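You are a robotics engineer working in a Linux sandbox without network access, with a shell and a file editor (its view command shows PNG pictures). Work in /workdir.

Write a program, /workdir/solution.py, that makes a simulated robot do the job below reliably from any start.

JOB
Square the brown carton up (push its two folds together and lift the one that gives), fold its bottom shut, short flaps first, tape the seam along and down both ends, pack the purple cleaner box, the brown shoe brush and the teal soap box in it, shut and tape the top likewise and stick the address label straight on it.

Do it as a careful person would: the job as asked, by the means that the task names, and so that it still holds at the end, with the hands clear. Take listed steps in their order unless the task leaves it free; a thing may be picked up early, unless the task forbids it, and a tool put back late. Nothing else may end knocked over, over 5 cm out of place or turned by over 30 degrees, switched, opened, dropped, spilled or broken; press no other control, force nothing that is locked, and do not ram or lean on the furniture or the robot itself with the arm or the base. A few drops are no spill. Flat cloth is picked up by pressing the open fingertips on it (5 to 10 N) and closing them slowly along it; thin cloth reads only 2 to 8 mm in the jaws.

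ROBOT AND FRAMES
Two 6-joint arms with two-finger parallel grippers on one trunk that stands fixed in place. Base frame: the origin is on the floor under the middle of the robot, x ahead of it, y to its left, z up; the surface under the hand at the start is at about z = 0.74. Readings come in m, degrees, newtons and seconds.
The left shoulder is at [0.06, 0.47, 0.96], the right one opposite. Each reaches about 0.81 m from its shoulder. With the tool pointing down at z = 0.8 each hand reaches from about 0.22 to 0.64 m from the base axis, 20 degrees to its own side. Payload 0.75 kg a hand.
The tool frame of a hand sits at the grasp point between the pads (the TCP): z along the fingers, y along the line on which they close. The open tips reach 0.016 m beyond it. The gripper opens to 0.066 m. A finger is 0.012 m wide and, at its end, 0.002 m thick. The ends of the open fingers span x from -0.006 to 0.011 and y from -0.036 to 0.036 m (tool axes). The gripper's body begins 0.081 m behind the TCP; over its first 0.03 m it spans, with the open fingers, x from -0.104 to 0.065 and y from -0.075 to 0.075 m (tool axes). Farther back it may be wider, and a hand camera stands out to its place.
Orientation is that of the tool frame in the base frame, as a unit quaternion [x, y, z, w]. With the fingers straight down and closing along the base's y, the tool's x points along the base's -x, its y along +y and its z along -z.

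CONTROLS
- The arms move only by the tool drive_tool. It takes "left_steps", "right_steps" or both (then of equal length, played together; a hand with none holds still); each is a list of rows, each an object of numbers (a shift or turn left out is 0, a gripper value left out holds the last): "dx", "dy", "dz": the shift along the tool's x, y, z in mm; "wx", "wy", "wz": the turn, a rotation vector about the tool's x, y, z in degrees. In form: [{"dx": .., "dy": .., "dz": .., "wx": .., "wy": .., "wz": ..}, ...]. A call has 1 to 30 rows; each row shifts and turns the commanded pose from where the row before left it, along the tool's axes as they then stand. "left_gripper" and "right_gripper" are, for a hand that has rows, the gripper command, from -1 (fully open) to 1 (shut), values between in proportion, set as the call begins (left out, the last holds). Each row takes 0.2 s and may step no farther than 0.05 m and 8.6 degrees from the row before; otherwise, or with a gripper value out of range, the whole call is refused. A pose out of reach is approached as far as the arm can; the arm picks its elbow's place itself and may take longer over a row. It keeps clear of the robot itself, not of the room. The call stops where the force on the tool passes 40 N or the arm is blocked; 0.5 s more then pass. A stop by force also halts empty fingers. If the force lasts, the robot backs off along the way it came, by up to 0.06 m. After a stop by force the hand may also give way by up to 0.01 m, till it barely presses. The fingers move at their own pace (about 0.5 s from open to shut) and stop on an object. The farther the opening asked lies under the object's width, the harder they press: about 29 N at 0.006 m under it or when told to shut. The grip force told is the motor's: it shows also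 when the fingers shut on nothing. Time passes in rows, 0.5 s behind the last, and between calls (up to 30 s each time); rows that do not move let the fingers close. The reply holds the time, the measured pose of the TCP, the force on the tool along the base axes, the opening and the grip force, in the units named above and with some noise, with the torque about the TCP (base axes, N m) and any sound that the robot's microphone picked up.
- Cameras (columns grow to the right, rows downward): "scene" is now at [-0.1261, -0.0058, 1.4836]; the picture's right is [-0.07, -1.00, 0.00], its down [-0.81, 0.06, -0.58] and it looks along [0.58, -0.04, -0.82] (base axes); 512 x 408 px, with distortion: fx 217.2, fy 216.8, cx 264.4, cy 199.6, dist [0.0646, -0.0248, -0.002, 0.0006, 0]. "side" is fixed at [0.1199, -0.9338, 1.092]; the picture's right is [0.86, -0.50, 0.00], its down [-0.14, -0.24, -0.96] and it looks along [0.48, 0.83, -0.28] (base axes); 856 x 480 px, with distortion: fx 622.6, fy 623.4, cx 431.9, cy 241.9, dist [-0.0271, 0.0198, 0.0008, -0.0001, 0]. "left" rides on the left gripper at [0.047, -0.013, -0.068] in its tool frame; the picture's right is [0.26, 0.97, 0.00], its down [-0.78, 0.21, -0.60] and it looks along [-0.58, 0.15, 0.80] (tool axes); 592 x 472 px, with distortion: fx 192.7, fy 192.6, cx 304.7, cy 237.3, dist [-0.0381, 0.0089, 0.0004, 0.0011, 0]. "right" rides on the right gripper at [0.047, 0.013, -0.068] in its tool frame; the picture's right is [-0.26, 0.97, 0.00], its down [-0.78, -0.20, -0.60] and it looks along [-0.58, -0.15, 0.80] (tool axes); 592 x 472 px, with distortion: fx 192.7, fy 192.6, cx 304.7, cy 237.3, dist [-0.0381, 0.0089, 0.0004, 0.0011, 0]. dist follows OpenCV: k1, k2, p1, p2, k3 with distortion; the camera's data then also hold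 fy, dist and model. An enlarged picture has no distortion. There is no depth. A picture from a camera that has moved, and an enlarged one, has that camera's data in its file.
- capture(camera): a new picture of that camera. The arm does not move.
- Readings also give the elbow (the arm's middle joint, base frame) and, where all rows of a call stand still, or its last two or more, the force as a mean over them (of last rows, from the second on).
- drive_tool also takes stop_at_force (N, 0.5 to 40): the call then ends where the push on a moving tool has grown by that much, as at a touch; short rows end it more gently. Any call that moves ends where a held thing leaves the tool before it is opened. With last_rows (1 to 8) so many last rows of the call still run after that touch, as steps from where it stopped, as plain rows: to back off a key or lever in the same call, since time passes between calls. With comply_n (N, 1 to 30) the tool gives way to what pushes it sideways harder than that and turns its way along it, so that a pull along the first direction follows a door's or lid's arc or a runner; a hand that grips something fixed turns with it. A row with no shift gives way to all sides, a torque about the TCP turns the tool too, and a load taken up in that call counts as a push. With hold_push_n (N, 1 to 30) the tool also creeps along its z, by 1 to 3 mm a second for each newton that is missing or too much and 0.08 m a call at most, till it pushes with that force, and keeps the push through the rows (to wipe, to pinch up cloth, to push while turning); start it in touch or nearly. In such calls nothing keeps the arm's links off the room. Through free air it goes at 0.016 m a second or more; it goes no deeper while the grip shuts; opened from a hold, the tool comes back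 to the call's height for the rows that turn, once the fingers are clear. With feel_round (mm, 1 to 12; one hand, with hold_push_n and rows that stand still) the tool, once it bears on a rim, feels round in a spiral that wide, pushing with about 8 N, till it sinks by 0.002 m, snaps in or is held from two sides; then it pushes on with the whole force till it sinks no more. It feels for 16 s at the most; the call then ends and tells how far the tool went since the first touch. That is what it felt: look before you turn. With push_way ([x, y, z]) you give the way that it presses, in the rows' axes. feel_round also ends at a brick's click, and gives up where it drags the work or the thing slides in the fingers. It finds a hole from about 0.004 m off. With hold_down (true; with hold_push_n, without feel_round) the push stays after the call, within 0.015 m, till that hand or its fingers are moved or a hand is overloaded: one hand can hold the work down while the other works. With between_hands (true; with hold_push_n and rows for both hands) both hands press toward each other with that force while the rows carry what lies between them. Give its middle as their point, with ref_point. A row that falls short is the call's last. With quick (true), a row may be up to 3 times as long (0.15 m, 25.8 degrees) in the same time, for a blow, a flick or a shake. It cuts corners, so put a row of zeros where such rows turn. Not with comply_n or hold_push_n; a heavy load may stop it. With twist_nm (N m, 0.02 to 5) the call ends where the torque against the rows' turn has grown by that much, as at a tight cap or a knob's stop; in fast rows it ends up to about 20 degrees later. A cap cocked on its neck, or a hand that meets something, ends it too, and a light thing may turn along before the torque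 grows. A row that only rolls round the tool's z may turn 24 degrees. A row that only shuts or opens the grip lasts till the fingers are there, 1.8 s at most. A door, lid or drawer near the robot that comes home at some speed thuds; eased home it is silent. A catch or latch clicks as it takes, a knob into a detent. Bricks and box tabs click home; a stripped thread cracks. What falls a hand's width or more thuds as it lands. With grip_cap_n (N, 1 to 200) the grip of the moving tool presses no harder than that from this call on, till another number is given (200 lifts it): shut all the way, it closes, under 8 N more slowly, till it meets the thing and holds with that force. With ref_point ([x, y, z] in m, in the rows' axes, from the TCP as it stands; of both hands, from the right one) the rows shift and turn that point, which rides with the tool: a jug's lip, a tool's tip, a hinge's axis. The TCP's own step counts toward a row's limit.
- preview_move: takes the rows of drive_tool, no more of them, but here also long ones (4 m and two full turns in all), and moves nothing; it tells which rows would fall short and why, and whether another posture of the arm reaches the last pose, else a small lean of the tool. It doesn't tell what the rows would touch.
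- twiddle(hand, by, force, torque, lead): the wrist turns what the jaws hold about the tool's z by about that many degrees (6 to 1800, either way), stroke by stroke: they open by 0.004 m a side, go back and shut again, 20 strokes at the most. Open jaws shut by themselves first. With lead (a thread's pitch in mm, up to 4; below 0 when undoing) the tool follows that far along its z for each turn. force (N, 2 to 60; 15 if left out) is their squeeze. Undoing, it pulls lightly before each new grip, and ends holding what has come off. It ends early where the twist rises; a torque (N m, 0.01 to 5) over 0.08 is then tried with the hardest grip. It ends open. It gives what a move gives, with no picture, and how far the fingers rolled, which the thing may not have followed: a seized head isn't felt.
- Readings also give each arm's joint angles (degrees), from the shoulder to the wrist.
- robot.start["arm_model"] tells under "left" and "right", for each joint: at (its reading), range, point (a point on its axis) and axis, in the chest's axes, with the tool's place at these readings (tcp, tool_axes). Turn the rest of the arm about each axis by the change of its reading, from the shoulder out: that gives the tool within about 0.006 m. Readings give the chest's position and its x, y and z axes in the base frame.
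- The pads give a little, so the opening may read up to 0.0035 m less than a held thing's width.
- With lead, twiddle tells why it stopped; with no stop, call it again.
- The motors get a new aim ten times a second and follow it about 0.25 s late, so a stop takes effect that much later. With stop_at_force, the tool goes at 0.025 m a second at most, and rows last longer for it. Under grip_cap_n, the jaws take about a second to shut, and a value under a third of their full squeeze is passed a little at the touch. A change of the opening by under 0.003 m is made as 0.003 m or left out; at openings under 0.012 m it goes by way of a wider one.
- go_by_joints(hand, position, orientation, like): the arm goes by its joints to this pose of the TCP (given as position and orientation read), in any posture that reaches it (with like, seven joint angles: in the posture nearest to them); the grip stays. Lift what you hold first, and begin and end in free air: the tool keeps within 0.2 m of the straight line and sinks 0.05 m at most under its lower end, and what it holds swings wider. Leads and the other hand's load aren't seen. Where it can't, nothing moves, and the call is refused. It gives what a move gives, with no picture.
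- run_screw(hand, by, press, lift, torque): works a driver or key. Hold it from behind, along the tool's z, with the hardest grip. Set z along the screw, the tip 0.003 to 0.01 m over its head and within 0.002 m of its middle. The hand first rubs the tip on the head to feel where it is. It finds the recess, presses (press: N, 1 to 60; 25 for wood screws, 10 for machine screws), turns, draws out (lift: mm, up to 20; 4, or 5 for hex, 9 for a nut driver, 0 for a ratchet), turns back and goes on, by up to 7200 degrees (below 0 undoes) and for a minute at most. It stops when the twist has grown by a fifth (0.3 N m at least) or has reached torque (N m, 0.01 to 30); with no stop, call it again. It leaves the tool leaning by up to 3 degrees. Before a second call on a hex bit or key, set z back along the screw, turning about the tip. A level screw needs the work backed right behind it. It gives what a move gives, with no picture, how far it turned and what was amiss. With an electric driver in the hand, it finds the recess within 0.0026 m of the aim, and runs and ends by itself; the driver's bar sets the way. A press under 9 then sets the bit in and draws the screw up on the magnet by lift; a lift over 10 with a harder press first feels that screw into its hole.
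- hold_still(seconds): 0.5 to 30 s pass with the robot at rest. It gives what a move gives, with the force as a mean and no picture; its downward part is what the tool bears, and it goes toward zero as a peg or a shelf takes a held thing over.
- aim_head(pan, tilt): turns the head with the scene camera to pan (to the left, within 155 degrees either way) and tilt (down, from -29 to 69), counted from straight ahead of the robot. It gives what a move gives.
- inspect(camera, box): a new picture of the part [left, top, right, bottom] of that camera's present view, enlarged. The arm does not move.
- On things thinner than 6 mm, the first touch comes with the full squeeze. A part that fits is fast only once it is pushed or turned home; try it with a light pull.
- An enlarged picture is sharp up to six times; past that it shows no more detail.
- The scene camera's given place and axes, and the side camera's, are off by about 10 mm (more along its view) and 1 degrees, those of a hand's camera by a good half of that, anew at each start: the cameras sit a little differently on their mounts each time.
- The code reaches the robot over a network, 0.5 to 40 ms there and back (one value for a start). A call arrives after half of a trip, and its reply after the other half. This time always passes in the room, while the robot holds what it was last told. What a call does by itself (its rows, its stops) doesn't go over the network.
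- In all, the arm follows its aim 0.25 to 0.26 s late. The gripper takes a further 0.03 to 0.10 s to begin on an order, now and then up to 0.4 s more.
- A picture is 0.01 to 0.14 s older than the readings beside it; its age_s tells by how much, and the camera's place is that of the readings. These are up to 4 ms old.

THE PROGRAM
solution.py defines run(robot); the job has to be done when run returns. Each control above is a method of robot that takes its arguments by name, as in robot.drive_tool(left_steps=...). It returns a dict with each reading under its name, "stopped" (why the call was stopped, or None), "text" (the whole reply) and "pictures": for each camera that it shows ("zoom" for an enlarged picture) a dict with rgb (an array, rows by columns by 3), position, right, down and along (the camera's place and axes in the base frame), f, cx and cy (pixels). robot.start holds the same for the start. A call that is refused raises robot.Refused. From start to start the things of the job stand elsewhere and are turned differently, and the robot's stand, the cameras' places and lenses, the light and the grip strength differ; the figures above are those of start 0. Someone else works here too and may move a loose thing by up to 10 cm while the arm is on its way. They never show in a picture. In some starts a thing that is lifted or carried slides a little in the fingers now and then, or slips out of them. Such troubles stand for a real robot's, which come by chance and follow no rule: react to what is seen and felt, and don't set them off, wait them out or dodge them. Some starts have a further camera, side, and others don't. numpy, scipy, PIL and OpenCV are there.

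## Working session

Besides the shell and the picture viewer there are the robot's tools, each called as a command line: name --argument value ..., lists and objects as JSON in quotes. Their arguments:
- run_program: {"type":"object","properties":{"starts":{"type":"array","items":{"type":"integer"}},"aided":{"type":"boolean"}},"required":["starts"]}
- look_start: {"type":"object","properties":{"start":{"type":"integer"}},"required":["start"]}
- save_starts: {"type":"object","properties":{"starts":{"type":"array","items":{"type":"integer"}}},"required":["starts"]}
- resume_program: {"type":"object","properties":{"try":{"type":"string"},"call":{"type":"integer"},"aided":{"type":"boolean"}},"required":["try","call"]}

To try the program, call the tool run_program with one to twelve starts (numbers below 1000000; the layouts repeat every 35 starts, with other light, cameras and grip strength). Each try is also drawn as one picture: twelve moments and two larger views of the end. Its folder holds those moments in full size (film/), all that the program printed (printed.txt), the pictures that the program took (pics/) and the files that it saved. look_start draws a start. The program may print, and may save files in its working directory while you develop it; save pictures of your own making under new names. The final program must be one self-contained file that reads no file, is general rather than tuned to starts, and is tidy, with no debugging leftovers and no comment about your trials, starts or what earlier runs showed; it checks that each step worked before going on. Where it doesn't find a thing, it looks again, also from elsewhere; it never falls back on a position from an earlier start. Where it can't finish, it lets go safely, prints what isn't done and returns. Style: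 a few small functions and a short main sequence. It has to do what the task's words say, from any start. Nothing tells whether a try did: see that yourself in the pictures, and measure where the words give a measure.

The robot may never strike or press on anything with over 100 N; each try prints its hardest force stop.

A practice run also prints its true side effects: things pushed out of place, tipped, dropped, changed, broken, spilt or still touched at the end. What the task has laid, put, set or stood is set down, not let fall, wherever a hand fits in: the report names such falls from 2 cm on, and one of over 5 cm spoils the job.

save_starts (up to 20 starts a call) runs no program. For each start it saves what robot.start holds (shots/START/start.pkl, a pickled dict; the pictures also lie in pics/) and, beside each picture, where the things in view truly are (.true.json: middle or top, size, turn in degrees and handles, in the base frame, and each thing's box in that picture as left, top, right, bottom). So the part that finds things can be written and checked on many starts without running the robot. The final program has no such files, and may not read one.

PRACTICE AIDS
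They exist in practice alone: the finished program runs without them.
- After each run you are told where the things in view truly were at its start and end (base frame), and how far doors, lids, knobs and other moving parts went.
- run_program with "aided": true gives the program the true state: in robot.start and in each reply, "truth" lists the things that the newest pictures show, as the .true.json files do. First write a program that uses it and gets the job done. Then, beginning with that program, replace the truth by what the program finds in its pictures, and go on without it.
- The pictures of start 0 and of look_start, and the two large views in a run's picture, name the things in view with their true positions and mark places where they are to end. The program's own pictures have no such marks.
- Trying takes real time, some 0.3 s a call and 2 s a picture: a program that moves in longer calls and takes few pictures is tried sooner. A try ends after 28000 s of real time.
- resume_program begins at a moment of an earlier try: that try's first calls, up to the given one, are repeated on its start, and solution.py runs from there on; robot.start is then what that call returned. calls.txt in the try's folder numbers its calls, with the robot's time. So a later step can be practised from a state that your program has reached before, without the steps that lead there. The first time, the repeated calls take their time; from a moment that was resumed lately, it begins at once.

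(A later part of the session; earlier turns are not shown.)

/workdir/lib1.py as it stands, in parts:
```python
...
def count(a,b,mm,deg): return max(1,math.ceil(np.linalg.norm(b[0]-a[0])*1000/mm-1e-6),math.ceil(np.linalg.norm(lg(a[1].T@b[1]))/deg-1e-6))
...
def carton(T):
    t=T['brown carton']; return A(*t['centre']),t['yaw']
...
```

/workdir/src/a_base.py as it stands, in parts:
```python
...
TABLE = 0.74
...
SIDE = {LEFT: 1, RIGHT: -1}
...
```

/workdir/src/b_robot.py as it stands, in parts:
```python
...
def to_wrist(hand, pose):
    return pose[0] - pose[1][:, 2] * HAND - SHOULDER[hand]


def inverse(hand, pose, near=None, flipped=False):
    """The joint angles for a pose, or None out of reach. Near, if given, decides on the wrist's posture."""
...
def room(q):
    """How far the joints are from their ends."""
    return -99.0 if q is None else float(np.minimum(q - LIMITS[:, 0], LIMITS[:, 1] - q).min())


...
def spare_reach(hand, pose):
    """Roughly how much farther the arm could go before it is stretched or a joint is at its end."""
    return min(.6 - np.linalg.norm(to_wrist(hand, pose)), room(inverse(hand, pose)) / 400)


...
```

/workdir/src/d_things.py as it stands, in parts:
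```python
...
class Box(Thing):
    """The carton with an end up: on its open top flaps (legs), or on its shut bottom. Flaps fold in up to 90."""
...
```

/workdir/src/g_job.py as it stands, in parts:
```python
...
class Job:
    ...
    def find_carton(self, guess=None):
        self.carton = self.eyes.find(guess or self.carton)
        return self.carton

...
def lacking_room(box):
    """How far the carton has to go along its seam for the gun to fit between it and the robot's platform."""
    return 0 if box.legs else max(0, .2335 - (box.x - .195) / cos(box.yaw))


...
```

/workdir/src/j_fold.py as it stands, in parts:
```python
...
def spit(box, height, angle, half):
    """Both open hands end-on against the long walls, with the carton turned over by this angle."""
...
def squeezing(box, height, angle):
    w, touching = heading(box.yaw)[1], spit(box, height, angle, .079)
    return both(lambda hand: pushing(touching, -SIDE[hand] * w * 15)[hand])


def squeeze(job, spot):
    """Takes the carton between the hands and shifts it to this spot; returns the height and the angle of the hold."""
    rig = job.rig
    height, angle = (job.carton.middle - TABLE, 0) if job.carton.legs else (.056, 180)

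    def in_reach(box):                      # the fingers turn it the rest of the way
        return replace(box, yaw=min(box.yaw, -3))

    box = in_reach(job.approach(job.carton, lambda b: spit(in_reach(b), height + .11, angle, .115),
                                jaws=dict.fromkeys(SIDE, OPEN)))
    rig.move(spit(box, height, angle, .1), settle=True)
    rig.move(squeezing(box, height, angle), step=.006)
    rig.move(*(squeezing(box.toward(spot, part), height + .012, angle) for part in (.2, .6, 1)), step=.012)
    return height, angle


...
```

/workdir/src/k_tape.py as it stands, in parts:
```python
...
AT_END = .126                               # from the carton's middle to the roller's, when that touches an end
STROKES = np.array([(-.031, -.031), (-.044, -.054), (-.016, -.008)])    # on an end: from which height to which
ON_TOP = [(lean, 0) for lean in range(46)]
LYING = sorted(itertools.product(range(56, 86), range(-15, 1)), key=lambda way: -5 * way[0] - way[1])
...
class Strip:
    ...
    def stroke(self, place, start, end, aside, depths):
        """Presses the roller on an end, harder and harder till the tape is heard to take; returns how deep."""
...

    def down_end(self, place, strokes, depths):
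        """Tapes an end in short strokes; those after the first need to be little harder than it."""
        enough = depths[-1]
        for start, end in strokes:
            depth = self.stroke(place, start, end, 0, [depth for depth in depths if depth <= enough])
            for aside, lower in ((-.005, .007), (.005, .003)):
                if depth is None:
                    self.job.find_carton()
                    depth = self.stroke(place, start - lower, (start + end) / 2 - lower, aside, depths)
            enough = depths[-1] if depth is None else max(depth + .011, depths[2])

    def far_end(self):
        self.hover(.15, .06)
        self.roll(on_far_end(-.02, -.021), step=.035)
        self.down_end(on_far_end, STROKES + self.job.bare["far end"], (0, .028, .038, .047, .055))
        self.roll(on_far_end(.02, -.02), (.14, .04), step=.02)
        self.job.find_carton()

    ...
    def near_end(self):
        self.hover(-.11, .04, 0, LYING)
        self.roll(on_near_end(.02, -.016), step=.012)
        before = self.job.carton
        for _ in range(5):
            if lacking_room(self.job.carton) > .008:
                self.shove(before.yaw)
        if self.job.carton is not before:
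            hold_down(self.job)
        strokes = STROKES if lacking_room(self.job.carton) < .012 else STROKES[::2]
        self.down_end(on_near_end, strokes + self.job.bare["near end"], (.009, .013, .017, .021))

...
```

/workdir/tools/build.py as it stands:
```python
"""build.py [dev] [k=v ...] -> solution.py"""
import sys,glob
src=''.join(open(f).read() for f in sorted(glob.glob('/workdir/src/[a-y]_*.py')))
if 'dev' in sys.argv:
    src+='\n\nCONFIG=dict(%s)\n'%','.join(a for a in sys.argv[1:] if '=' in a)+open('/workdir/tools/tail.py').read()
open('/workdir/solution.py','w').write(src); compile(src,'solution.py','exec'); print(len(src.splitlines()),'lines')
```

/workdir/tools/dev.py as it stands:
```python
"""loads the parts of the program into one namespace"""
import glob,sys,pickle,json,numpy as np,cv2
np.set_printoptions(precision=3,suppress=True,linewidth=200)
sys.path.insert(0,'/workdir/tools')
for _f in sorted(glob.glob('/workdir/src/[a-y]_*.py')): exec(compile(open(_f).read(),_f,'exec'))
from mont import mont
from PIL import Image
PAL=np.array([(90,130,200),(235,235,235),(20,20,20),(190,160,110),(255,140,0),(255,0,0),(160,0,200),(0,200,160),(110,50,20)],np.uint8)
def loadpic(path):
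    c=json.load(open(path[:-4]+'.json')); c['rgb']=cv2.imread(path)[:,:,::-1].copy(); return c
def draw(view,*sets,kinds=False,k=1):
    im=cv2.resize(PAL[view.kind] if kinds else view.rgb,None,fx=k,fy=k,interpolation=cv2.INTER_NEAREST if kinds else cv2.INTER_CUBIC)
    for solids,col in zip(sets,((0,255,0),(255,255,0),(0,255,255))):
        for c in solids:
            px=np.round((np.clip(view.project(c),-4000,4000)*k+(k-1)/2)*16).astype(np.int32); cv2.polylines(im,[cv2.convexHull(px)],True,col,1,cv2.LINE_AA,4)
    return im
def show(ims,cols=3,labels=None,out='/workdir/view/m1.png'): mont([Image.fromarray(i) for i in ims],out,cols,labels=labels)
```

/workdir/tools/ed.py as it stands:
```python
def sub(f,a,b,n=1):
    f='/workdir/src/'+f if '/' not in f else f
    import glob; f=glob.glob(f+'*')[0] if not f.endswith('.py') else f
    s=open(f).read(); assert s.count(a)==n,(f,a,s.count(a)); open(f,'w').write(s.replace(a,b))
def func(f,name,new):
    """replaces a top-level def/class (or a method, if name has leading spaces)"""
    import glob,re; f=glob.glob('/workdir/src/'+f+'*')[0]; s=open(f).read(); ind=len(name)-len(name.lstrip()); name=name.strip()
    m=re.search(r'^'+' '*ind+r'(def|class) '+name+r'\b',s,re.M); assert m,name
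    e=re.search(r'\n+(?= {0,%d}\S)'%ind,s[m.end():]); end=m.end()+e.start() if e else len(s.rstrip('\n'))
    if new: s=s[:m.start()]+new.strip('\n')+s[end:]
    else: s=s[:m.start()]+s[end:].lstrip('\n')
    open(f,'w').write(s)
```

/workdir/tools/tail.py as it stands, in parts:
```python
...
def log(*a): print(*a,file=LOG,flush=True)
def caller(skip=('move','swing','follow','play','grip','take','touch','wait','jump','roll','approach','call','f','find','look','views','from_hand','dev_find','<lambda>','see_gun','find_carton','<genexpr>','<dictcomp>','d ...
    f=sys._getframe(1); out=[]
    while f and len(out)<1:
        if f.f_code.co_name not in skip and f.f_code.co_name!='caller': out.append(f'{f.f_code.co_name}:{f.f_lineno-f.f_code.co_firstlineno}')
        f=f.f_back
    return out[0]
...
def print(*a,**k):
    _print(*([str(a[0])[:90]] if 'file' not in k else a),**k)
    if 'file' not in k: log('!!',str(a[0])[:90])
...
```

```bash
cd /workdir; for s in 2108 2121 2116; do echo == $s; awk '/== 6 /,/== 7 /' runs/104_start$s/log.txt | awk '/near_end/{f=1} f' | grep -vE "^ +bare|find pic" | cut -c1-170 | head -26; done; grep -n "def held_gun" -A32 src/*.py | cut -d- -f3- | cut -c1-140 | head -70
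```

```text
== 2108
 262  349.2 near_end:1           d19 R[ 1  1 -5] w22 F2 
     gun cap13 sag39 skew-2 roller[0.155 0.026 0.115] [5 6 3]
     line pic67 [-113    4   24] 1 > [-113   -4   24] -1 TRUE[-113   -6   17] 2 lean80
 265  350.6 near_end:1           d2  R[ 3  0 -6] w22 F13 
 266  351.3 near_end:1           d1  R[ 1  2 -4] w22 F17 
 267  352.0 near_end:1           d1  R[ 0  1 -2] w22 F18 
 268  353.5 near_end:2           d5  R[ 0 -1  3] w22 F13 
 269  355.2 near_end:10          d6  R[-2  0  4] w22 F2 
     gun cap14 sag39 skew-2 roller[0.156 0.026 0.115] [7 6 2]
     line pic68 [-143    4  -28] 2 > [-143   -1  -28] 1 TRUE[-146   -8  -37] 2 lean81
 272  356.6 near_end:10          d2  R[-3  0  2] w22 F13 
 273  357.3 near_end:10          d1  R[1 0 0] w22 F12 
 274  358.8 near_end:10          d5  R[-6  2  3] w22 F22 heard: rip 
 276  359.8 near_end:10          d2  R[-6  2  3] w22 F20 
 278  361.2 near_end:10          d4  R[ 1 -1  1] w22 F13 
D near h-31 sag38 a0 e-1 w22 d9 TRUE[-127, -8, -41] y2 l81 R > TRUE[-127, -9, -41] y2 l81 R
 279  362.3 near_end:10          d3  R[1 0 1] w22 F13 
     gun cap15 sag40 skew-2 roller[0.153 0.028 0.115] [4 5 1]
     line pic71 [-144    2  -46] 2 > [-143  -11  -45] -2 TRUE[-144   -7  -54] 1 lean82
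 282  363.6 near_end:10          d2  R[0 1 2] w22 F20 
 283  364.4 near_end:10          d1  R[1 0 0] w22 F19 
 284  365.9 near_end:10          d5  R[-8  3  1] w22 F21 
 286  366.8 near_end:10          d2  R[-11   3   2] w22 F23 
 287  367.7 near_end:10          d2  R[-14   5   4] w22 F22 
 289  369.0 near_end:10          d3  R[-13   4   3] w22 F14 
 291  370.6 near_end:10          d5  R[-1  0 -1] w22 F13 
== 2121
 289  392.5 near_end:1           d20 R[-1 -1 -5] w22 F3 
     gun cap13 sag40 skew0 roller[0.159 0.033 0.118] [5 2 2]
     line pic69 [-116   16   25] 6 > [-115    5   25] 3 TRUE[-116    8   19] 6 lean79
 292  393.9 near_end:1           d2  R[-1 -1 -7] w22 F13 
 293  394.7 near_end:1           d1  R[ 0 -1 -3] w22 F9 
 294  395.4 near_end:1           d1  R[ 0  0 -1] w22 F15 
 295  397.0 near_end:2           d5  R[ 1 -1 -1] w22 F14 
 296  398.8 near_end:10          d6  R[-1  1  1] w22 F1 
     gun cap14 sag38 skew0 roller[0.162 0.033 0.116] [6 1 2]
     line pic70 [-142    5  -30] 1 > [-142    0  -30] 0 TRUE[-142   -2  -35] 3 lean83
 299  400.2 near_end:10          d2  R[-1  1  1] w22 F13 
 300  401.8 near_end:10          d5  R[-8  2  5] w22 F20 heard: rip 
 302  402.8 near_end:10          d2  R[-7  2  5] w22 F21 
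 304  404.2 near_end:10          d4  R[ 1 -1  1] w22 F13 
D near h-31 sag37 a0 e2 w22 d9 TRUE[-127, -7, -36] y1 l82 R > TRUE[-126, -5, -33] y2 l83 R
 305  405.4 near_end:10          d3  R[ 1 -1  4] w22 F12 
     gun cap15 sag40 skew1 roller[0.159 0.036 0.116] [5 2 1]
     line pic73 [-144    1  -45] 2 > [-143   -8  -43] -1 TRUE[-144   -3  -49] 1 lean83
 308  406.7 near_end:10          d2  R[1 0 3] w22 F20 
 309  407.5 near_end:10          d1  R[ 1 -1  3] w22 F5 
 310  408.2 near_end:10          d1  R[ 1 -1  2] w22 F13 
 311  409.8 near_end:10          d5  R[-9  3  0] w22 F21 
 313  410.9 near_end:10          d2  R[-10   3   1] w22 F20 
 314  411.8 near_end:10          d2  R[-10   3   1] w22 F20 
 316  413.0 near_end:10          d3  R[-10   3   1] w22 F11 
 318  414.7 near_end:10          d5  R[ 0 -1 -2] w22 F14 
== 2116
 261  363.7 near_end:1           d30 R[15 28  7] w22 F19 
 262  364.7 near_end:1           d2  R[ 0  1 -2] w22 F18 
     gun cap13 sag9 skew-1 roller[0.198 0.026 0.032] [2 9 2]
     line pic67 [-114  -15   22] -7 > [-113   -6   22] -2 TRUE[-113   -3   21] -0 lean80
 265  366.1 near_end:1           d2  R[ 3  0 -3] w22 F4 
 266  366.9 near_end:1           d1  R[ 1  0 -4] w22 F15 
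 267  367.6 near_end:1           d1  R[ 1  0 -1] w22 F18 
 268  369.1 near_end:2           d5  R[-2 -1 -1] w22 F12 
 269  370.9 near_end:10          d6  R[-3  1  1] w22 F5 
     gun cap14 sag-4 skew2 roller[ 0.201  0.038 -0.009] [ 0  0 -4]
     line pic68 [-154  -51  -43] -17 > [-137    3  -45] 1 TRUE[-145    0  -35] 2 lean84
 272  372.4 near_end:10          d2  R[-2  0  0] w22 F13 
 273  373.1 near_end:10          d1  R[-2  0  2] w22 F9 
 274  373.8 near_end:10          d1  R[0 1 3] w22 F7 
 275  375.4 near_end:10          d5  R[-2  1  1] w22 F20 
 277  376.4 near_end:10          d2  R[-5  2  2] w22 F20 
 278  377.4 near_end:10          d2  R[-9  2  1] w22 F21 heard: rip 
 280  378.4 near_end:10          d2  R[-8  2  2] w22 F20 
 282  380.1 near_end:10          d5  R[ 0 -1 -1] w22 F11 
D near h-31 sag14 a0 e-0 w22 1st TRUE[-127, -4, -20] y1 l87  d17 TRUE[-127, -2, -22] y2 l86 R > TRUE[-127, -2, -22] y2 l86 R
 283  381.4 near_end:10          d3  R[ 3 -1 -1] w22 F15 
     gun cap15 sag-3 skew2 roller[ 0.2    0.039 -0.008] [ 1  0 -3]
     line pic72 [-156  -59  -39] -18 > [-142  -16  -44] -3 TRUE[-149   -2  -36] 0 lean87
 286  382.8 near_end:10          d2  R[1 1 0] w22 F18 
 287  384.4 near_end:10          d5  R[-4  1  1] w22 F20 
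 289  385.4 near_end:10          d2  R[-7  2  2] w22 F21 
src/e_eyes.py:138:def held_gun(view, pose):
    """The place of the roller and the gun's axes in the tool's frame, as the hand's camera shows them."""
    reddish = (view.hue[..., 0] > .2) & (view.hue.sum(2) > .17) & (view.light > .06)
    red = np.where(reddish, 1, -1).astype(np.float32)
    whole = np.maximum(red, view.votes((TAPE,), (MAT, PALE)))

    def parts(values, *solids):
        p, R = gun_in_tool(*values)
        return [(solid @ R.T + p) @ pose[1].T + pose[0] for solid in solids]

    def score(values):
        return view.score(red, parts(values, HANDLE, HUB)) + .3 * view.score(whole, parts(values, ROLL))

    rough = sorted(itertools.product(range(-15, 66, 5), (-5, 3, 11), (-.01, .005, .02), (0,), (.006,)), key=score)
    best = max((climb(score, start, (2, 2, .003, .001, .002)) for start in rough[-4:]), key=score)
    p, R = gun_in_tool(*best)
    return p + R @ ROLLER, R


def lined_up(view, pose, held):
    """The held gun, shifted and swung sideways till it matches the head camera's picture."""
    roller, axes = pose[0] + pose[1] @ held[0], pose[1] @ held[1]
    seen = np.where(view.kind == DARK, 0, np.clip((view.hue[..., 0] - .26) / .05, -1, 1)).astype(np.float32)
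    area = (.01 * view.scale(roller)) ** 2

    def gun(x):
        return roller + axes[:, 2] * x[0], axes @ rot_y(x[1])

    def score(x):
        p, R = gun(x)
        solids = [(solid - ROLLER) @ R.T + p + view.axes[:, 1] * x[2] for solid in (HANDLE, ROLL, HUB, BAND)]
        return view.score(seen, solids) / area - (x[2] / .005) ** 2
```

```bash
cd /workdir; cat runs/103_*/log.txt | grep -o "heard.*" | cut -c1-40 | sort | uniq -c | sort -rn | head; grep -n "heard" src/b_robot.py; for s in runs/103_*; do echo $s | cut -c15-; grep -E "^D far|bare.*far" $s/log.txt | sed -E 's/D far //; s/ w[0-9]+//; s/.*far //; s/sag/s/; s/ +/ /g' | tr '\n' '|' | cut -c1-420; echo; done
```

```text
    250 heard: rip 
     80 heard: snap 
     37 heard: snap, rip 
     22 heard: rip, rip, rip 
      6 heard: rip, rip 
      5 heard: rip, snap 
      2 heard: rip, snap, rip 
176:        self.robot, self.reply, self.heard = robot, robot.start, []
294:            self.heard += re.findall(r"\b(rip|snap)\b", self.reply["text"])
2100
h-31 s40 a0 e5 d38 R > R|h-44 s45 a0 e5 d47 > |h-51 s38 a-5 e5 d55 > |h-47 s34 a5 e5 d28 R > R|h-16 s34 a0 e5 d28 R > R|###|###|h-31 s36 a0 e5 d28 R > R|h-44 s38 a0 e5 d28 R > RR|h-16 s37 a0 e5 d28 R > R|###|

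2108
h-31 s36 a0 e-0 d28 R > R|h-44 s36 a0 e-0 d28 R > R|h-16 s37 a0 e-0 d28 R > R|###|###|h-31 s36 a0 e0 d28 R > R|h-44 s38 a0 e0 d28 R > RR|h-16 s39 a0 e0 d28 R > R|###|

2113
h-31 s14 a0 e4 d28 R > R|h-44 s15 a0 e4 d28 R > RR|h-16 s16 a0 e4 d28 R > R|###|h-31 s14 a0 e8 d28 R > R|h-44 s15 a0 e8 d28 R > RRR|h-16 s16 a0 e8 d28 R > RR|###|

2116
h-31 s32 a0 e1 d38 R > R|h-44 s32 a0 e1 d28 R > R|h-16 s32 a0 e1 d28 R > R|###|h-31 s37 a0 e3 d28 R > R|h-44 s38 a0 e3 d28 R > RR|h-16 s39 a0 e3 d28 R > R|###|

2118
h-31 s46 a0 e0 d38 R > R|h-44 s46 a0 e0 d38 R > R|h-16 s47 a0 e0 d38 R > R|###|h-31 s47 a0 e2 d55 > |h-38 s49 a-5 e2 d38 R > R|h-44 s49 a0 e2 d38 R > R|h-16 s49 a0 e2 d28 R > R|

2120
h-31 s46 a0 e5 d47 R > R|h-44 s45 a0 e5 d38 R > R|h-16 s44 a0 e5 d28 R > R|###|h-31 s42 a0 e6 d47 R > R|h-44 s46 a0 e6 d28 R > R|h-16 s46 a0 e6 d28 R > R|###|

2121
h-31 s45 a0 e2 d38 R > R|h-44 s47 a0 e2 d38 R > R|h-16 s46 a0 e2 d28 R > R|###|###|h-31 s45 a0 e1 d28 R > R|h-44 s47 a0 e1 d28 R > RR|h-16 s48 a0 e1 d28 R > R|###|

2123
h-31 s43 a0 e-0 d28 R > R|h-44 s45 a0 e-0 d28 R > R|h-16 s46 a0 e-0 d28 R > R|###|###|h-31 s43 a0 e3 d28 R > R|h-44 s45 a0 e3 d28 R > RR|h-16 s45 a0 e3 d28 R > R|###|

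2125
h-31 s43 a0 e6 d28 R > R|h-44 s43 a0 e6 d28 R > R|h-16 s42 a0 e6 d28 R > RR|###|h-31 s45 a0 e7 d28 R > R|h-44 s46 a0 e7 d28 R > RR|h-16 s48 a0 e7 d28 R > RR|###|

2126
h-31 s38 a0 e8 d38 R > R|h-44 s39 a0 e8 d47 > |h-51 s40 a-5 e8 d55 > |h-47 s38 a5 e8 d55 > |h-16 s34 a0 e8 d28 R > R|##.|h-38 s46 a0 e8 d28 R > R|h-51 s48 a0 e8 d38 > |h-58 s47 a-5 e8 d55 > |h-54 s41 a5 e8 d55 > |h-23 s34 a0 e8 d28 R > R|###|h-31 s38 a0 e8 d38 R > R|h-44 s39 a0 e8 d28 R > RR|h-16 s38 a0 e8 d28 R > RR|###|

2127
h-31 s45 a0 e1 d38 R > R|h-44 s48 a0 e1 d28 R > R|h-16 s49 a0 e1 d38 R > R|###|h-31 s44 a0 e3 d38 R > R|h-44 s47 a0 e3 d28 R > R|h-16 s47 a0 e3 d38 R > R|###|

2129
h-31 s40 a0 e1 d38 R > R|h-44 s40 a0 e1 d28 R > R|h-16 s41 a0 e1 d28 R > R|###|h-31 s44 a0 e3 d28 R > R|h-44 s45 a0 e3 d28 R > RR|h-16 s47 a0 e3 d28 R > R|###|
```

```bash
cd /workdir; cat runs/{099,100,101,102,103,104}_*/log.txt 2>/dev/null | grep "^D far" | sed -E 's/TRUE\[[^]]*\] y[-0-9]+ l[0-9]+//g' | awk '{h=$3; a=$5; d=""; r="none"; for(i=6;i<=NF;i++){ if($i ~ /^d[0-9]+$/){d=$i; if($(i+1) ~ /^R/) r="press"; else if($NF ~ /^R/) r="roll"}} print h,a,d,r}' | sort | uniq -c | sort -k2,2 -k3,3 -k4,4 | awk '{printf "%s:%s,%s,%s,%s  ",$1,$2,$3,$4,$5}'; echo; awk '/JOLT/{f=1} f' runs/103_start2118/log.txt | cut -c1-170 | sed -n 1,50p | grep -vE "gun cap|line pic"
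```

```text
1:h-16,a-5,d55,none  50:h-16,a0,d28,press  4:h-16,a0,d38,press  1:h-16,a0,d55,none  1:h-16,a5,d55,none  22:h-16,d28,none,  2:h-16,d47,none,  1:h-16,d55,none,  1:h-23,a0,d28,press  1:h-31,a-5,d38,press  34:h-31,a0,d28,press  13:h-31,a0,d38,press  5:h-31,a0,d47,press  3:h-31,a0,d55,none  18:h-31,d28,none,  3:h-31,d38,none,  1:h-31,d47,none,  2:h-31,d55,none,  1:h-38,a-5,d38,press  1:h-38,a0,d28,press  1:h-44,a-5,d28,press  1:h-44,a-5,d47,press  1:h-44,a-5,d55,none  1:h-44,a0,d0,press  43:h-44,a0,d28,press  2:h-44,a0,d38,none  5:h-44,a0,d38,press  1:h-44,a0,d47,roll  3:h-44,a0,d47,none  1:h-44,a5,d28,press  17:h-44,d28,none,  4:h-44,d38,none,  1:h-44,d47,none,  3:h-44,d55,none,  1:h-47,a5,d28,press  1:h-47,a5,d55,none  2:h-51,a-5,d55,none  1:h-51,a0,d38,none  1:h-54,a5,d55,none  1:h-58,a-5,d55,none  
!! seal_top: JOLT
 562  772.9 lay_gun_down:3       d8  R[ 1 -1 -3] w22 F2 heard: snap 
 563  779.4 lay_gun_down:4       d30 R[-85  22  15] w22 F2 
 564  782.5 lay_gun_down:4       d13 R[-5 -1 -3] w22 F16 
 566  783.9 lay_gun_down:7       d2  R[-3  2 -3] w22 F15 
 567  784.6 lay_gun_down:7       d1  R[ 0  1 -2] w22 F15 
 568  789.6 lay_gun_down:9       d22 R[ 2 -2  4] w22 F6 
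 569  791.7 lay_gun_down:11      d3  R[ 2 -2  4] w55 F2 
 570  793.6 lay_gun_down:12      d7  R[ 0 -2  5] w55 F9 
 571  795.0 tried:3              d3  L[ 5 -2 17] w66 F3 R[-1 -2  7] w66 F7 
 572  796.3 tried:3              d4  L[ 4 -1  2] w66 F14 R[-2 -1  5] w66 F8 
 573  798.0 tried:3              d6  L[3 2 4] w66 F6 R[-2 -1  5] w66 F8 
 574  799.4 tried:3              g0  L[-91 221   2] w66 F11 
 575  801.8 tried:3              g0  R[-84 119   4] w66 F13 
     find pic116 put_right:4 carton (0.302 -0.038 -13) 0.2s
 577  808.6 squeeze:8            d30 L[ 0  0 -5] w66 F4 R[ 0  0 -3] w66 F6 
     find pic117 squeeze:8 carton (0.302 -0.038 -13) 0.2s
!! seal_top: the left arm does not reach
 579  809.9 tried:3              d3  L[ 0  0 -5] w66 F5 R[ 0  0 -5] w66 F6 
 580  811.0 tried:3              d3  L[ 0  3 -1] w66 F13 R[-2  2 -1] w66 F14 
 581  812.5 tried:3              d4  L[ 1  1 -2] w66 F7 R[-2 -2 -3] w66 F11 
 582  815.5 tried:3              g0  L[-56 149  -2] w66 F7 
 583  818.2 tried:3              g0  R[  14 -158    0] w66 F8 
     find pic118 put_right:4 carton (0.302 -0.038 -13) 0.2s
 585  825.1 squeeze:8            d30 L[ 0  0 -4] w66 F5 R[ 0  0 -3] w66 F6 
     find pic119 squeeze:8 carton (0.302 -0.038 -13) 0.2s
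!! seal_top: the left arm does not reach
 587  826.4 tried:3              d3  L[ 1  0 -5] w66 F4 R[-1  0 -4] w66 F6 
 588  827.5 tried:3              d3  L[ 0 -1 -1] w66 F13 R[ 0  2 -3] w66 F15 
 589  828.8 tried:3              d4  L[ 0 -1 -2] w66 F7 R[-2  1 -3] w66 F10 
 590  831.8 tried:3              g0  L[-57 153  -2] w66 F7 
 591  834.6 tried:3              g0  R[  13 -158    0] w66 F8 
     find pic120 put_right:4 carton (0.302 -0.038 -13) 0.2s
 593  841.4 squeeze:8            d30 L[-1 -1 -2] w66 F4 R[ 0 -1 -2] w66 F7 
     find pic121 squeeze:8 carton (0.302 -0.038 -13) 0.2s
!! seal_top: the left arm does not reach
 595  842.7 tried:3              d3  L[-1 -1 -3] w66 F4 R[ 0 -1 -3] w66 F7 
 596  844.1 tried:3              d4  L[-1  1  1] w66 F14 R[-1  0  2] w66 F15 
 597  845.4 tried:3              d4  L[ 2  1 -1] w66 F7 R[-2 -1 -3] w66 F9 
 598  848.4 tried:3              g0  L[-54 153  -2] w66 F7 
 599  851.1 tried:3              g0  R[  13 -155   -1] w66 F9 
!! Not done: shut and tape the top; take the label; stick it on; press it down
END 600 851.1 -
```

```bash
cd /workdir; cat src/g_job.py; sed -n 170,330p src/b_robot.py
```

```text
# ------------------------------------------------------------------ the table and what stands on it

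STRIP = ("far end", "seam", "near end")


class Job:
    """The robot, and what is known of the things."""

    def __init__(self, robot):
        self.robot, self.rig = robot, Rig(robot)
        self.eyes = Eyes(self.rig)
        self.edge = self.label = self.gun = self.gun_place = self.carton = None
        self.goods = {}                     # those that still lie on the table
        self.lifted = None                  # the name of the last one that was taken for packing
        self.bare = dict.fromkeys(STRIP, 0)     # what is still to be taped on the upper side, and how much higher
        self.passes = 0                     # how often the gun has gone over that side
        self.roller_error = 0.0             # how much lower the gun's roller is than the arm makes out
        self.put_back = None                # how to be rid of what the hands hold

    def find_carton(self, guess=None):
        self.carton = self.eyes.find(guess or self.carton)
        return self.carton

    def approach(self, thing, hover, **how):
        """Brings the hands to hover(thing) and returns the thing as seen then; follows it if it was moved."""
        for _ in range(4):
            self.rig.swing(hover(thing), **how)
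            before, thing = thing, self.eyes.find(thing)
            if thing.is_at(before, .012, 8):
                return thing
        raise Failed(f"the {thing.name} does not stay put")

    def obstacles(self, but):
        """Points on everything on the table but this thing."""
        carton = self.carton.flat() if isinstance(self.carton, Sleeve) else self.carton
        things = [thing for thing in (carton, *self.goods.values()) if thing.name != but.name]
        return np.vstack([self.eyes.clutter + UP * .04, self.label.with_feeder(), *(t.points() for t in things)])


def front_edge(view):
    """The x at which the table begins: there the mat begins, and is brighter than its own front face."""
    xs = np.arange(.17, .42, .003)
    grid = cuboid(xs, np.arange(-.44, .06, .02), (TABLE,))
    on_mat, light = (view.sample(image, grid).reshape(len(xs), -1) for image in (view.kind == MAT, view.light))
    first = xs[np.argmax(on_mat.mean(1) > .3)]
    level = np.percentile(light, 25, axis=1)
    return xs[2:-2][np.argmax((level[4:] - level[:-4]) * (np.abs(xs[2:-2] - first - .005) < .018))]


def clutter_in(view, edge):
    """Points over those parts of the left side of the table that are not bare."""
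    covered = cv2.morphologyEx(1 - np.isin(view.kind, (MAT, PALE)).astype(np.uint8), cv2.MORPH_OPEN, disc(3))
    grid = cuboid(np.arange(edge + .02, .66, .01), np.arange(.2, .8, .01), (TABLE,))
    return grid[(view.sample(covered, grid) > 0) & np.isin(view.sample(view.kind, grid), (TEAL, DARK, TAPE, RED))]


def find_gun(job):
    job.gun = job.eyes.find(searched(job.eyes.look(vec(.45, -.33, TABLE), .44), Gun(.45, -.4, 0), .33))
    return job.gun


def survey(job):
    rig, eyes = job.rig, job.eyes
    calibrate_mount(eyes, RIGHT)
    for hand in SIDE:
        rig.jump(hand, REST[hand])
    rig.grip(dict.fromkeys(SIDE, OPEN))
    calibrate_mount(eyes, RIGHT)
    calibrate(rig, eyes)
    rig.swing(REST)
    left, middle, right = (eyes.look(vec(.45, y, TABLE), .44) for y in (.45, .1, -.33))
    job.edge = front_edge(right)
    job.label = eyes.find(searched(middle, Label(.57, .1, 0), .25))
    job.goods = {good.name: eyes.find(searched(middle, good, .3)) for good in (CLEANER, BRUSH, SOAP)}
    eyes.clutter = np.array([point for point in clutter_in(left, job.edge)
                             if job.goods[SOAP.name].distance(point[None]) > .04]).reshape(-1, 3)
    job.gun_place = find_gun(job)
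    job.find_carton(searched(right, Sleeve(.45, -.15, -90), .3))


def squaring_spot(job):
    """Where the flat carton lies well for both hands, clear of the gun."""
    gun = job.gun.points()
    for y in np.arange(-.11, .1, .01):
        spot = Sleeve(job.edge + .105, y, -90)
        hand = at_fold(spot, RIGHT, 35, .28, -.005)
        if spot.flat().distance(gun) > .025 and hand_clearance(hand, OPEN, gun) > .015:
            break
    return spot


def lacking_room(box):
    """How far the carton has to go along its seam for the gun to fit between it and the robot's platform."""
    return 0 if box.legs else max(0, .2335 - (box.x - .195) / cos(box.yaw))


def work_spot(job, legs):
    """Where the carton stands on its top flaps or on its bottom: in reach of both hands, clear of the feeder."""
    obstacles = np.vstack([job.obstacles(job.carton), (job.gun or job.gun_place).points()])
    held = gun_in_tool(40, 0, 0, 0, .006)
    held = held[0] + held[1] @ ROLLER, held[1]

    def margin(box):
        turning = spit(box, box.middle - TABLE, 0, .08) if legs else spit(box, .054, 180, .08)
        left = [turning[LEFT], spit(box, .195, 90, .066)[LEFT], folding(box, 100)[LEFT]]
        left += [on_long_flaps(box)[LEFT]] if legs else [packing_pose(box, good) for good in (CLEANER, SOAP)]
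        right = [rolling(box, held, .126, -.02, 0, -4, 0), rolling(box, held, -.14, .02, 0, 68, 0)]
        gun_lane = Thing(*box.at(.135)[:2], box.yaw, (.1, .08, 0))
        at_last = box.moved(heading(box.yaw)[0] * lacking_room(box))
        left += [folding(at_last, 100)[LEFT]]
        return min(.025, *(spare_reach(LEFT, pose) for pose in left), *(spare_reach(RIGHT, pose) for pose in right),
                   *(hand_clearance(pose, OPEN, obstacles) for pose in turning.values()),
                   box.distance(obstacles) - .005, at_last.distance(obstacles), legs + gun_lane.distance(obstacles),
                   legs + hand_clearance(label_pinch(job.label), .03, at_last.points()))

    yaws = np.arange(-12, np.interp(job.edge, (.23, .33), (-25, -34)), -4)
    spots = [Box(max(job.edge + .108, .355), y, yaw, legs=legs) for y in np.arange(-.11, .02, .02) for yaw in yaws]
    return max(spots, key=lambda box: margin(box) - abs(box.yaw + 20) * 2e-4 - abs(box.y + .05 + .03 * legs) * .02)


class Rig:
    """Moves the hands to true poses. A waypoint is a dict with a pose for one hand or for each."""

    def __init__(self, robot):
        self.robot, self.reply, self.heard = robot, robot.start, []
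        self.arms = {hand: Arm(hand, robot.start) for hand in SIDE}
        self.taken = {}                     # the least width of what each hand took last

    def joints(self, hand):
        return self.arms[hand].reading(self.reply) + self.arms[hand].offset

    def pose(self, hand):
        return forward(hand, self.joints(hand))

    def goal(self, hand):
        return forward(hand, self.arms[hand].joints)

    def poses(self):
        return {hand: self.pose(hand) for hand in SIDE}

    def lag(self, hand):
        """How far something keeps the hand from its goal."""
        return np.linalg.norm(self.pose(hand)[0] - self.goal(hand)[0])

    def width(self, hand):
        return self.reply[f"{hand}_gripper_width"]

    def holds(self):
        return any(self.width(hand) > least for hand, least in self.taken.items())

    def wait(self, seconds):
        self.reply = self.robot.hold_still(seconds=seconds)

    def grip(self, widths, **how):
        """Sets the opening of the jaws; 0 shuts them."""
        self.play({hand: [self.arms[hand].command] * 3 for hand in widths}, widths, **how)

    def take(self, hands, least, most, force=200):
        """Shuts the jaws and checks that they hold something of about the right width."""
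        self.grip(dict.fromkeys(hands, 0), grip_cap_n=force)
        self.taken = dict.fromkeys(hands, least)
        if not all(least < self.width(hand) < most for hand in hands):
            raise Failed("the jaws did not close on the thing")

    def move(self, *waypoints, step=.04, jaws=None, settle=False):
        """Moves along straight lines, by this step at most in each row."""
        paths = {hand: [self.arms[hand].joints] for waypoint in waypoints for hand in waypoint}
        for waypoint in waypoints:
            starts = {hand: forward(hand, path[-1]) for hand, path in paths.items()}
            rows = max(rows_between(starts[hand], pose, step, 7.5) for hand, pose in waypoint.items())
            for row, (hand, path) in itertools.product(range(rows), paths.items()):
                q = inverse(hand, blend(starts[hand], waypoint.get(hand, starts[hand]), (row + 1) / rows), path[-1])
                if room(q) < 1:
                    raise Failed(f"the {hand} arm does not reach")
                path.append(q)
        self.follow(paths, jaws, settle)

    def swing(self, waypoint, point=np.zeros(3), jaws=None, settle=False, flipped=False):
        """Turns the wrist joints evenly to a pose, while a point in the tool's frame goes straight there."""
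        ends = {hand: inverse(hand, pose, flipped=flipped) for hand, pose in waypoint.items()}
        for hand, q in ends.items():
            if room(q) < 1:
                raise Failed(f"the {hand} arm does not reach")
            self.arms[hand].bias *= .5
        rows = max(max(math.ceil(np.abs(q - self.arms[hand].joints).max() / 7),
                       rows_between(self.goal(hand), waypoint[hand], .04, 7.5)) for hand, q in ends.items())
        self.follow({hand: straightened(hand, np.linspace(self.arms[hand].joints, q, rows + 1), point)
                     for hand, q in ends.items()}, jaws, settle)

    def draw_in(self, hand, up):
        """Raises an arm, then bends it if it is stretched: the friction of both at once would read as a collision."""
        path, R = [self.arms[hand].joints], self.goal(hand)[1]
        bend = max(0, 75 - path[0][2])
        for by in (vec(0, -120 * up - .6 * bend, -.5, 0, 0, 0), vec(0, .5, bend, 0, 0, 0)):
            for q in np.linspace(path[-1], path[-1] + by, 2 + int(np.abs(by).max() / 2))[1:]:
                p, axes = forward(hand, q)
                path.append(inverse(hand, (p + (R - axes)[:, 2] * HAND, R), path[-1]))
        self.follow({hand: path}, None, False)

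    def touch(self, waypoint):
        """Lowers the hands in small steps till they are held up; returns how far above these poses that is."""
        def heights():
            return {hand: self.pose(hand)[0][2] - pose[0][2] for hand, pose in waypoint.items()}

        self.move(raised(waypoint, .008), step=.015)
        free = waypoint
        for height in np.arange(.004, -.021, -.004):
            before = heights()
            self.move(raised(free, height))
            now = heights()
            free = {hand: free[hand] for hand in free if now[hand] < max(before[hand] - .0015, height + .002)}
            if not free:
                return now
        raise Failed("the fingertips feel nothing")

    def follow(self, paths, jaws, settle):
        self.play({hand: self.arms[hand].aims(path[1:]) for hand, path in paths.items()}, jaws)
        for hand in paths:                  # the arm may have flipped its wrist on the way
            q = inverse(hand, self.goal(hand), self.joints(hand))
            self.arms[hand].joints = self.arms[hand].joints if q is None else q
        for _ in range(2 if settle else 0):
            off = [hand for hand in paths if self.lag(hand) > .002]
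            for arm in map(self.arms.get, off):
                arm.correct(arm.joints - self.joints(arm.hand))
            if off:
                self.play({hand: [self.arms[hand].aim(self.arms[hand].joints)] for hand in off})

    def play(self, commands, jaws=None, **how):
        """Sends commanded poses as rows, in as many calls as they need."""
        jaws = jaws or {}
        count = max(map(len, commands.values()))
        commands = {hand: [self.arms[hand].command] * count for hand in jaws} | commands
        rows, last = [], {hand: self.arms[hand].command for hand in commands}
        for poses in zip(*commands.values()):
            poses = dict(zip(commands, poses))
            parts = max(rows_between(last[hand], pose, .049, 8.5) for hand, pose in poses.items())
            rows += [{h: blend(last[h], pose, (i + 1) / parts) for h, pose in poses.items()} for i in range(parts)]
            last = poses
        grippers = {f"{hand}_gripper": 1 - 2 * min(width / OPEN, 1) for hand, width in jaws.items()}
        for first in range(0, len(rows), 30):
            steps = {f"{h}_steps": [self.arms[h].row(row[h]) for row in rows[first:first + 30]] for h in commands}
            self.reply = self.robot.drive_tool(**steps, **grippers, **how)
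            self.heard += re.findall(r"\b(rip|snap)\b", self.reply["text"])
            trouble = self.reply["stopped"] or "out of reach" in self.reply["text"] and "a pose is out of reach"
            if trouble:
                for hand in SIDE if self.reply["stopped"] else commands:
                    self.arms[hand].start_from(self.reply)
                raise (Failed if "left the tool" in trouble else Stopped)(trouble)

    def jump(self, hand, pose, flipped=False):
        """Goes by the joints through free air; this also clears any drift of the commanded pose."""
        arm = self.arms[hand]
        q = inverse(hand, pose, flipped=flipped)
        p, R = forward(hand, q - arm.offset)
        self.reply = self.robot.go_by_joints(hand=hand, position=p.tolist(), like=np.insert(q, 2, 0).tolist(),
                                             orientation=Rotation.from_matrix(R).as_quat().tolist())
        arm.start_from(self.reply)
        if self.reply["stopped"]:
            raise Failed(self.reply["stopped"])
        arm.joints, arm.command = q, (p, R)


def straightened(hand, path, point):
    """A path of joint angles on which a point in the tool's frame goes straight, unless that stretches the arm."""
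    line = np.linspace(place_of(hand, path[0], point), place_of(hand, path[-1], point), len(path))
    least_bend = min(KINK + 52, path[0][2], path[-1][2])
    for q, target in zip(path[1:-1], line[1:-1]):
        for joints in (3, 3, 3, 2):
            here = place_of(hand, q, point)
            J = np.column_stack([place_of(hand, q + nudge, point) - here for nudge in np.eye(6)[:joints]])
            q[:joints] += np.linalg.solve(J.T @ J + 2e-7 * np.eye(joints), J.T @ (target - here))
            q[2] = max(q[2], least_bend)
    return path
```

```bash
cd /workdir/tools; grep -n "^def room" -A8 ../src/b_robot.py; grep -n "^def spare_reach" -A8 ../src/*.py | cut -d- -f3-; grep -n "LIMITS =\|RANGE" ../src/b_robot.py | head -3; cat > /tmp/x.py <<'E'
from dev import *
np.set_printoptions(precision=0,suppress=True,linewidth=200)
def ok(box,height,angle):
    out=[]
    for half,h in((.115,height+.11),(.1,height),(.079,height)):
        for hand,pose in spit(box,h,angle,half).items():
            q=inverse(hand,pose); out.append(room(q) if q is not None else -99)
    for hand,pose in squeezing(box,height,angle).items():
        q=inverse(hand,pose); out.append(room(q) if q is not None else -99)
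    return min(out)
b=Box(.302,-.038,-13,legs=False)
for hand,pose in spit(b,.056,180,.1).items(): print(hand,inverse(hand,pose),room(inverse(hand,pose)),np.linalg.norm(to_wrist(hand,pose))*1000)
for angle in(180,165,150):
  print('angle',angle)
  for yaw in(-35,-25,-13,-3):
    print(yaw,[[int(min(ok(Box(x,y,yaw,legs=False),.056,angle),9)) for x in(.29,.31,.33,.36,.40,.43)] for y in(-.13,-.07,-.01,.03)])
E
PYTHONPATH=.:$PYTHONPATH python /tmp/x.py
```

```text
51:def room(q):
52-    """How far the joints are from their ends."""
53-    return -99.0 if q is None else float(np.minimum(q - LIMITS[:, 0], LIMITS[:, 1] - q).min())
54-
55-
56-def off_body(pose):
57-    """How much nearer the hand could come to the robot's own platform, or the wrist to its column."""
58-    x, _, z = pose[0] - pose[1][:, 2] * .12
59-    return min(math.hypot(max(x - .17, 0), max(z - .83, 0)) - .09, pose[0][0] - pose[1][0, 2] * HAND + .15)
../src/b_robot.py:68:def spare_reach(hand, pose):
    """Roughly how much farther the arm could go before it is stretched or a joint is at its end."""
    return min(.6 - np.linalg.norm(to_wrist(hand, pose)), room(inverse(hand, pose)) / 400)


def by_tip(point, R):
    return point - R @ FINGERTIP, R


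7:LIMITS = np.array([(-175, 175), (-104, 70), (2, 178), (-175, 175), (-105, 126), (-175, 175)])
left [  34.   44.  114.  108.   72. -175.] 0.44455724762946147 378.0108637150134
right [  35.   40.  143.  135.   82. -167.] 8.10678333140973 246.09038431354773
angle 180
-35 [[-99, -99, 0, -5, -99, -99], [2, -3, -1, 3, -6, -99], [4, 4, 0, -4, 1, -6], [1, 3, 3, -1, -1, -2]]
-25 [[-3, -4, -2, 1, 0, -8], [3, 3, 4, 7, 6, 1], [3, 8, 9, 9, 9, 6], [0, 3, 6, 9, 9, 8]]
-13 [[-2, 1, 5, 9, 9, 6], [1, 4, 6, 9, 9, 9], [-3, 0, 2, 7, 9, 9], [-4, -2, 0, 4, 9, 9]]
-3 [[-3, -1, 1, 5, 9, 9], [-3, -4, -3, 1, 7, 9], [0, -1, -4, -2, 3, 8], [3, 1, -1, -4, 1, 6]]
angle 165
-35 [[-99, 1, -2, -14, -99, -99], [-3, -1, 3, 0, -99, -99], [3, 0, -4, 0, -2, -99], [6, 2, 0, -4, 1, -6]]
-25 [[4, 8, 8, 3, -4, -99], [9, 9, 9, 9, 4, -2], [8, 9, 9, 9, 9, 4], [3, 7, 9, 9, 9, 6]]
-13 [[9, 9, 9, 9, 8, 4], [9, 9, 9, 9, 9, 9], [9, 9, 9, 9, 9, 9], [9, 9, 9, 9, 9, 9]]
-3 [[9, 9, 9, 9, 9, 9], [9, 9, 9, 9, 9, 9], [5, 8, 9, 9, 9, 9], [2, 5, 9, 9, 9, 9]]
angle 150
-35 [[-99, -3, -9, -99, -99, -99], [-3, 1, 1, -5, -99, -99], [1, -3, -3, 2, -8, -99], [4, 0, -3, -2, -2, -99]]
-25 [[9, 7, 5, 0, -11, -99], [9, 9, 9, 7, 0, -8], [9, 9, 9, 9, 5, 0], [6, 9, 9, 9, 8, 3]]
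-13 [[9, 9, 9, 9, 5, 0], [9, 9, 9, 9, 9, 7], [9, 9, 9, 9, 9, 9], [9, 9, 9, 9, 9, 9]]
-3 [[9, 9, 9, 9, 9, 9], [9, 9, 9, 9, 9, 9], [9, 9, 9, 9, 9, 9], [9, 9, 9, 9, 9, 9]]
```

```bash
cd /workdir/tools; grep -n "^def hand_clearance" -B1 -A14 ../src/*.py | cut -d- -f3- | cut -c1-140; grep -n "squeeze(\|spit(" ../src/*.py | cut -c1-150
```

```text
../src/d_things.py:202:def hand_clearance(pose, width, points):
    """How far the nearest of these points is from the hand with this opening; below 0 inside."""
    x, y, z = ((points - pose[0]) @ pose[1]).T
    taper = np.clip((.016 - z) / .055, 0, 1)
    fingers = np.max([np.abs(x - .002) - .006 - .02 * taper, np.abs(y) - width / 2 - .002 - .023 * taper, z - .016], 0)
    rail = np.max([np.abs(x) - .03, np.abs(y) - .075, z + .081, -.11 - z], 0)
    cameras = np.max([x - .062, -.11 - x, np.abs(y) - .03, z + .072, -.145 - z], 0)
    return np.min([fingers, rail, cameras], initial=1.0)
../src/g_job.py:106:        turning = spit(box, box.middle - TABLE, 0, .08) if legs else spit(box, .054, 180, .08)
../src/g_job.py:107:        left = [turning[LEFT], spit(box, .195, 90, .066)[LEFT], folding(box, 100)[LEFT]]
../src/j_fold.py:111:def spit(box, height, angle, half):
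../src/j_fold.py:125:    w, touching = heading(box.yaw)[1], spit(box, height, angle, .079)
../src/j_fold.py:129:def squeeze(job, spot):
../src/j_fold.py:137:    box = in_reach(job.approach(job.carton, lambda b: spit(in_reach(b), height + .11, angle, .115),
../src/j_fold.py:139:    rig.move(spit(box, height, angle, .1), settle=True)
../src/j_fold.py:145:def unsqueeze(job, spot, height, angle):
../src/j_fold.py:150:    job.rig.move(*(spit(spot, height + up, angle, half) for up, half in ((0, .092), (.074, .098), (.144, .12))),
../src/j_fold.py:160:    squeeze(job, box)                       # it may have crept up to the label
../src/j_fold.py:165:    unsqueeze(job, spot, .056, 180)
../src/k_tape.py:274:        unsqueeze(job, spot, *squeeze(job, spot))
```

```bash
cd /workdir/tools; cat > /tmp/x.py <<'E'
from ed import *
sub('k_','''STROKES = np.array([(-.031, -.031), (-.044, -.054), (-.016, -.008)])    # on an end: from which height to which
''','''FAR_STROKES = np.array([(-.031, -.031), (-.039, -.055), (-.016, -.008)])    # from which height to which
NEAR_STROKES = np.array([(-.029, -.029), (-.035, -.055), (-.016, -.007)])
''')
func('k_','    down_end','''    def down_end(self, place, strokes, depths):
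        """Tapes an end in strokes, with a rip for every 2 cm; those after the first need to be little harder."""
        enough, rips = depths[-1], 0
        for start, end in strokes:
            for aside, lower in ((0, 0), (-.005, .006), (.005, -.002)):
                depth = self.stroke(place, start - lower, end - lower, aside, [d for d in depths if d <= enough])
                rips += self.rig.heard.count("rip")
                enough = depths[-1] if depth is None else max(depth + .011, depths[2])
                if depth is not None or rips >= len(strokes):
                    break
                self.job.find_carton()
''')
sub('k_','STROKES + self.job.bare["far end"], (0, .028, .038, .047, .055))','FAR_STROKES + self.job.bare["far end"], (0, .028, .038, .047))')
sub('k_','strokes = STROKES if lacking_room(self.job.carton) < .012 else STROKES[::2]','strokes = NEAR_STROKES if lacking_room(self.job.carton) < .012 else NEAR_STROKES[::2]')
sub('j_','''    height, angle = (job.carton.middle - TABLE, 0) if job.carton.legs else (.056, 180)

    def in_reach(box):                      # the fingers turn it the rest of the way
        return replace(box, yaw=min(box.yaw, -3))

''','''    height, angles = (job.carton.middle - TABLE, [0]) if job.carton.legs else (.056, [180, 170, 160])

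    def in_reach(box):                      # the fingers turn it the rest of the way
        return replace(box, yaw=min(box.yaw, -3))

    angle = max(angles, key=lambda angle: min(spare_reach(hand, spit(in_reach(box), height, angle, .09)[hand])
                                              for box in (job.carton, spot) for hand in SIDE))
''')
E
PYTHONPATH=.:$PYTHONPATH python /tmp/x.py; python lint.py; python build.py dev tries=6
```

```text
unused ['run']
undefined []
2277 lines
```

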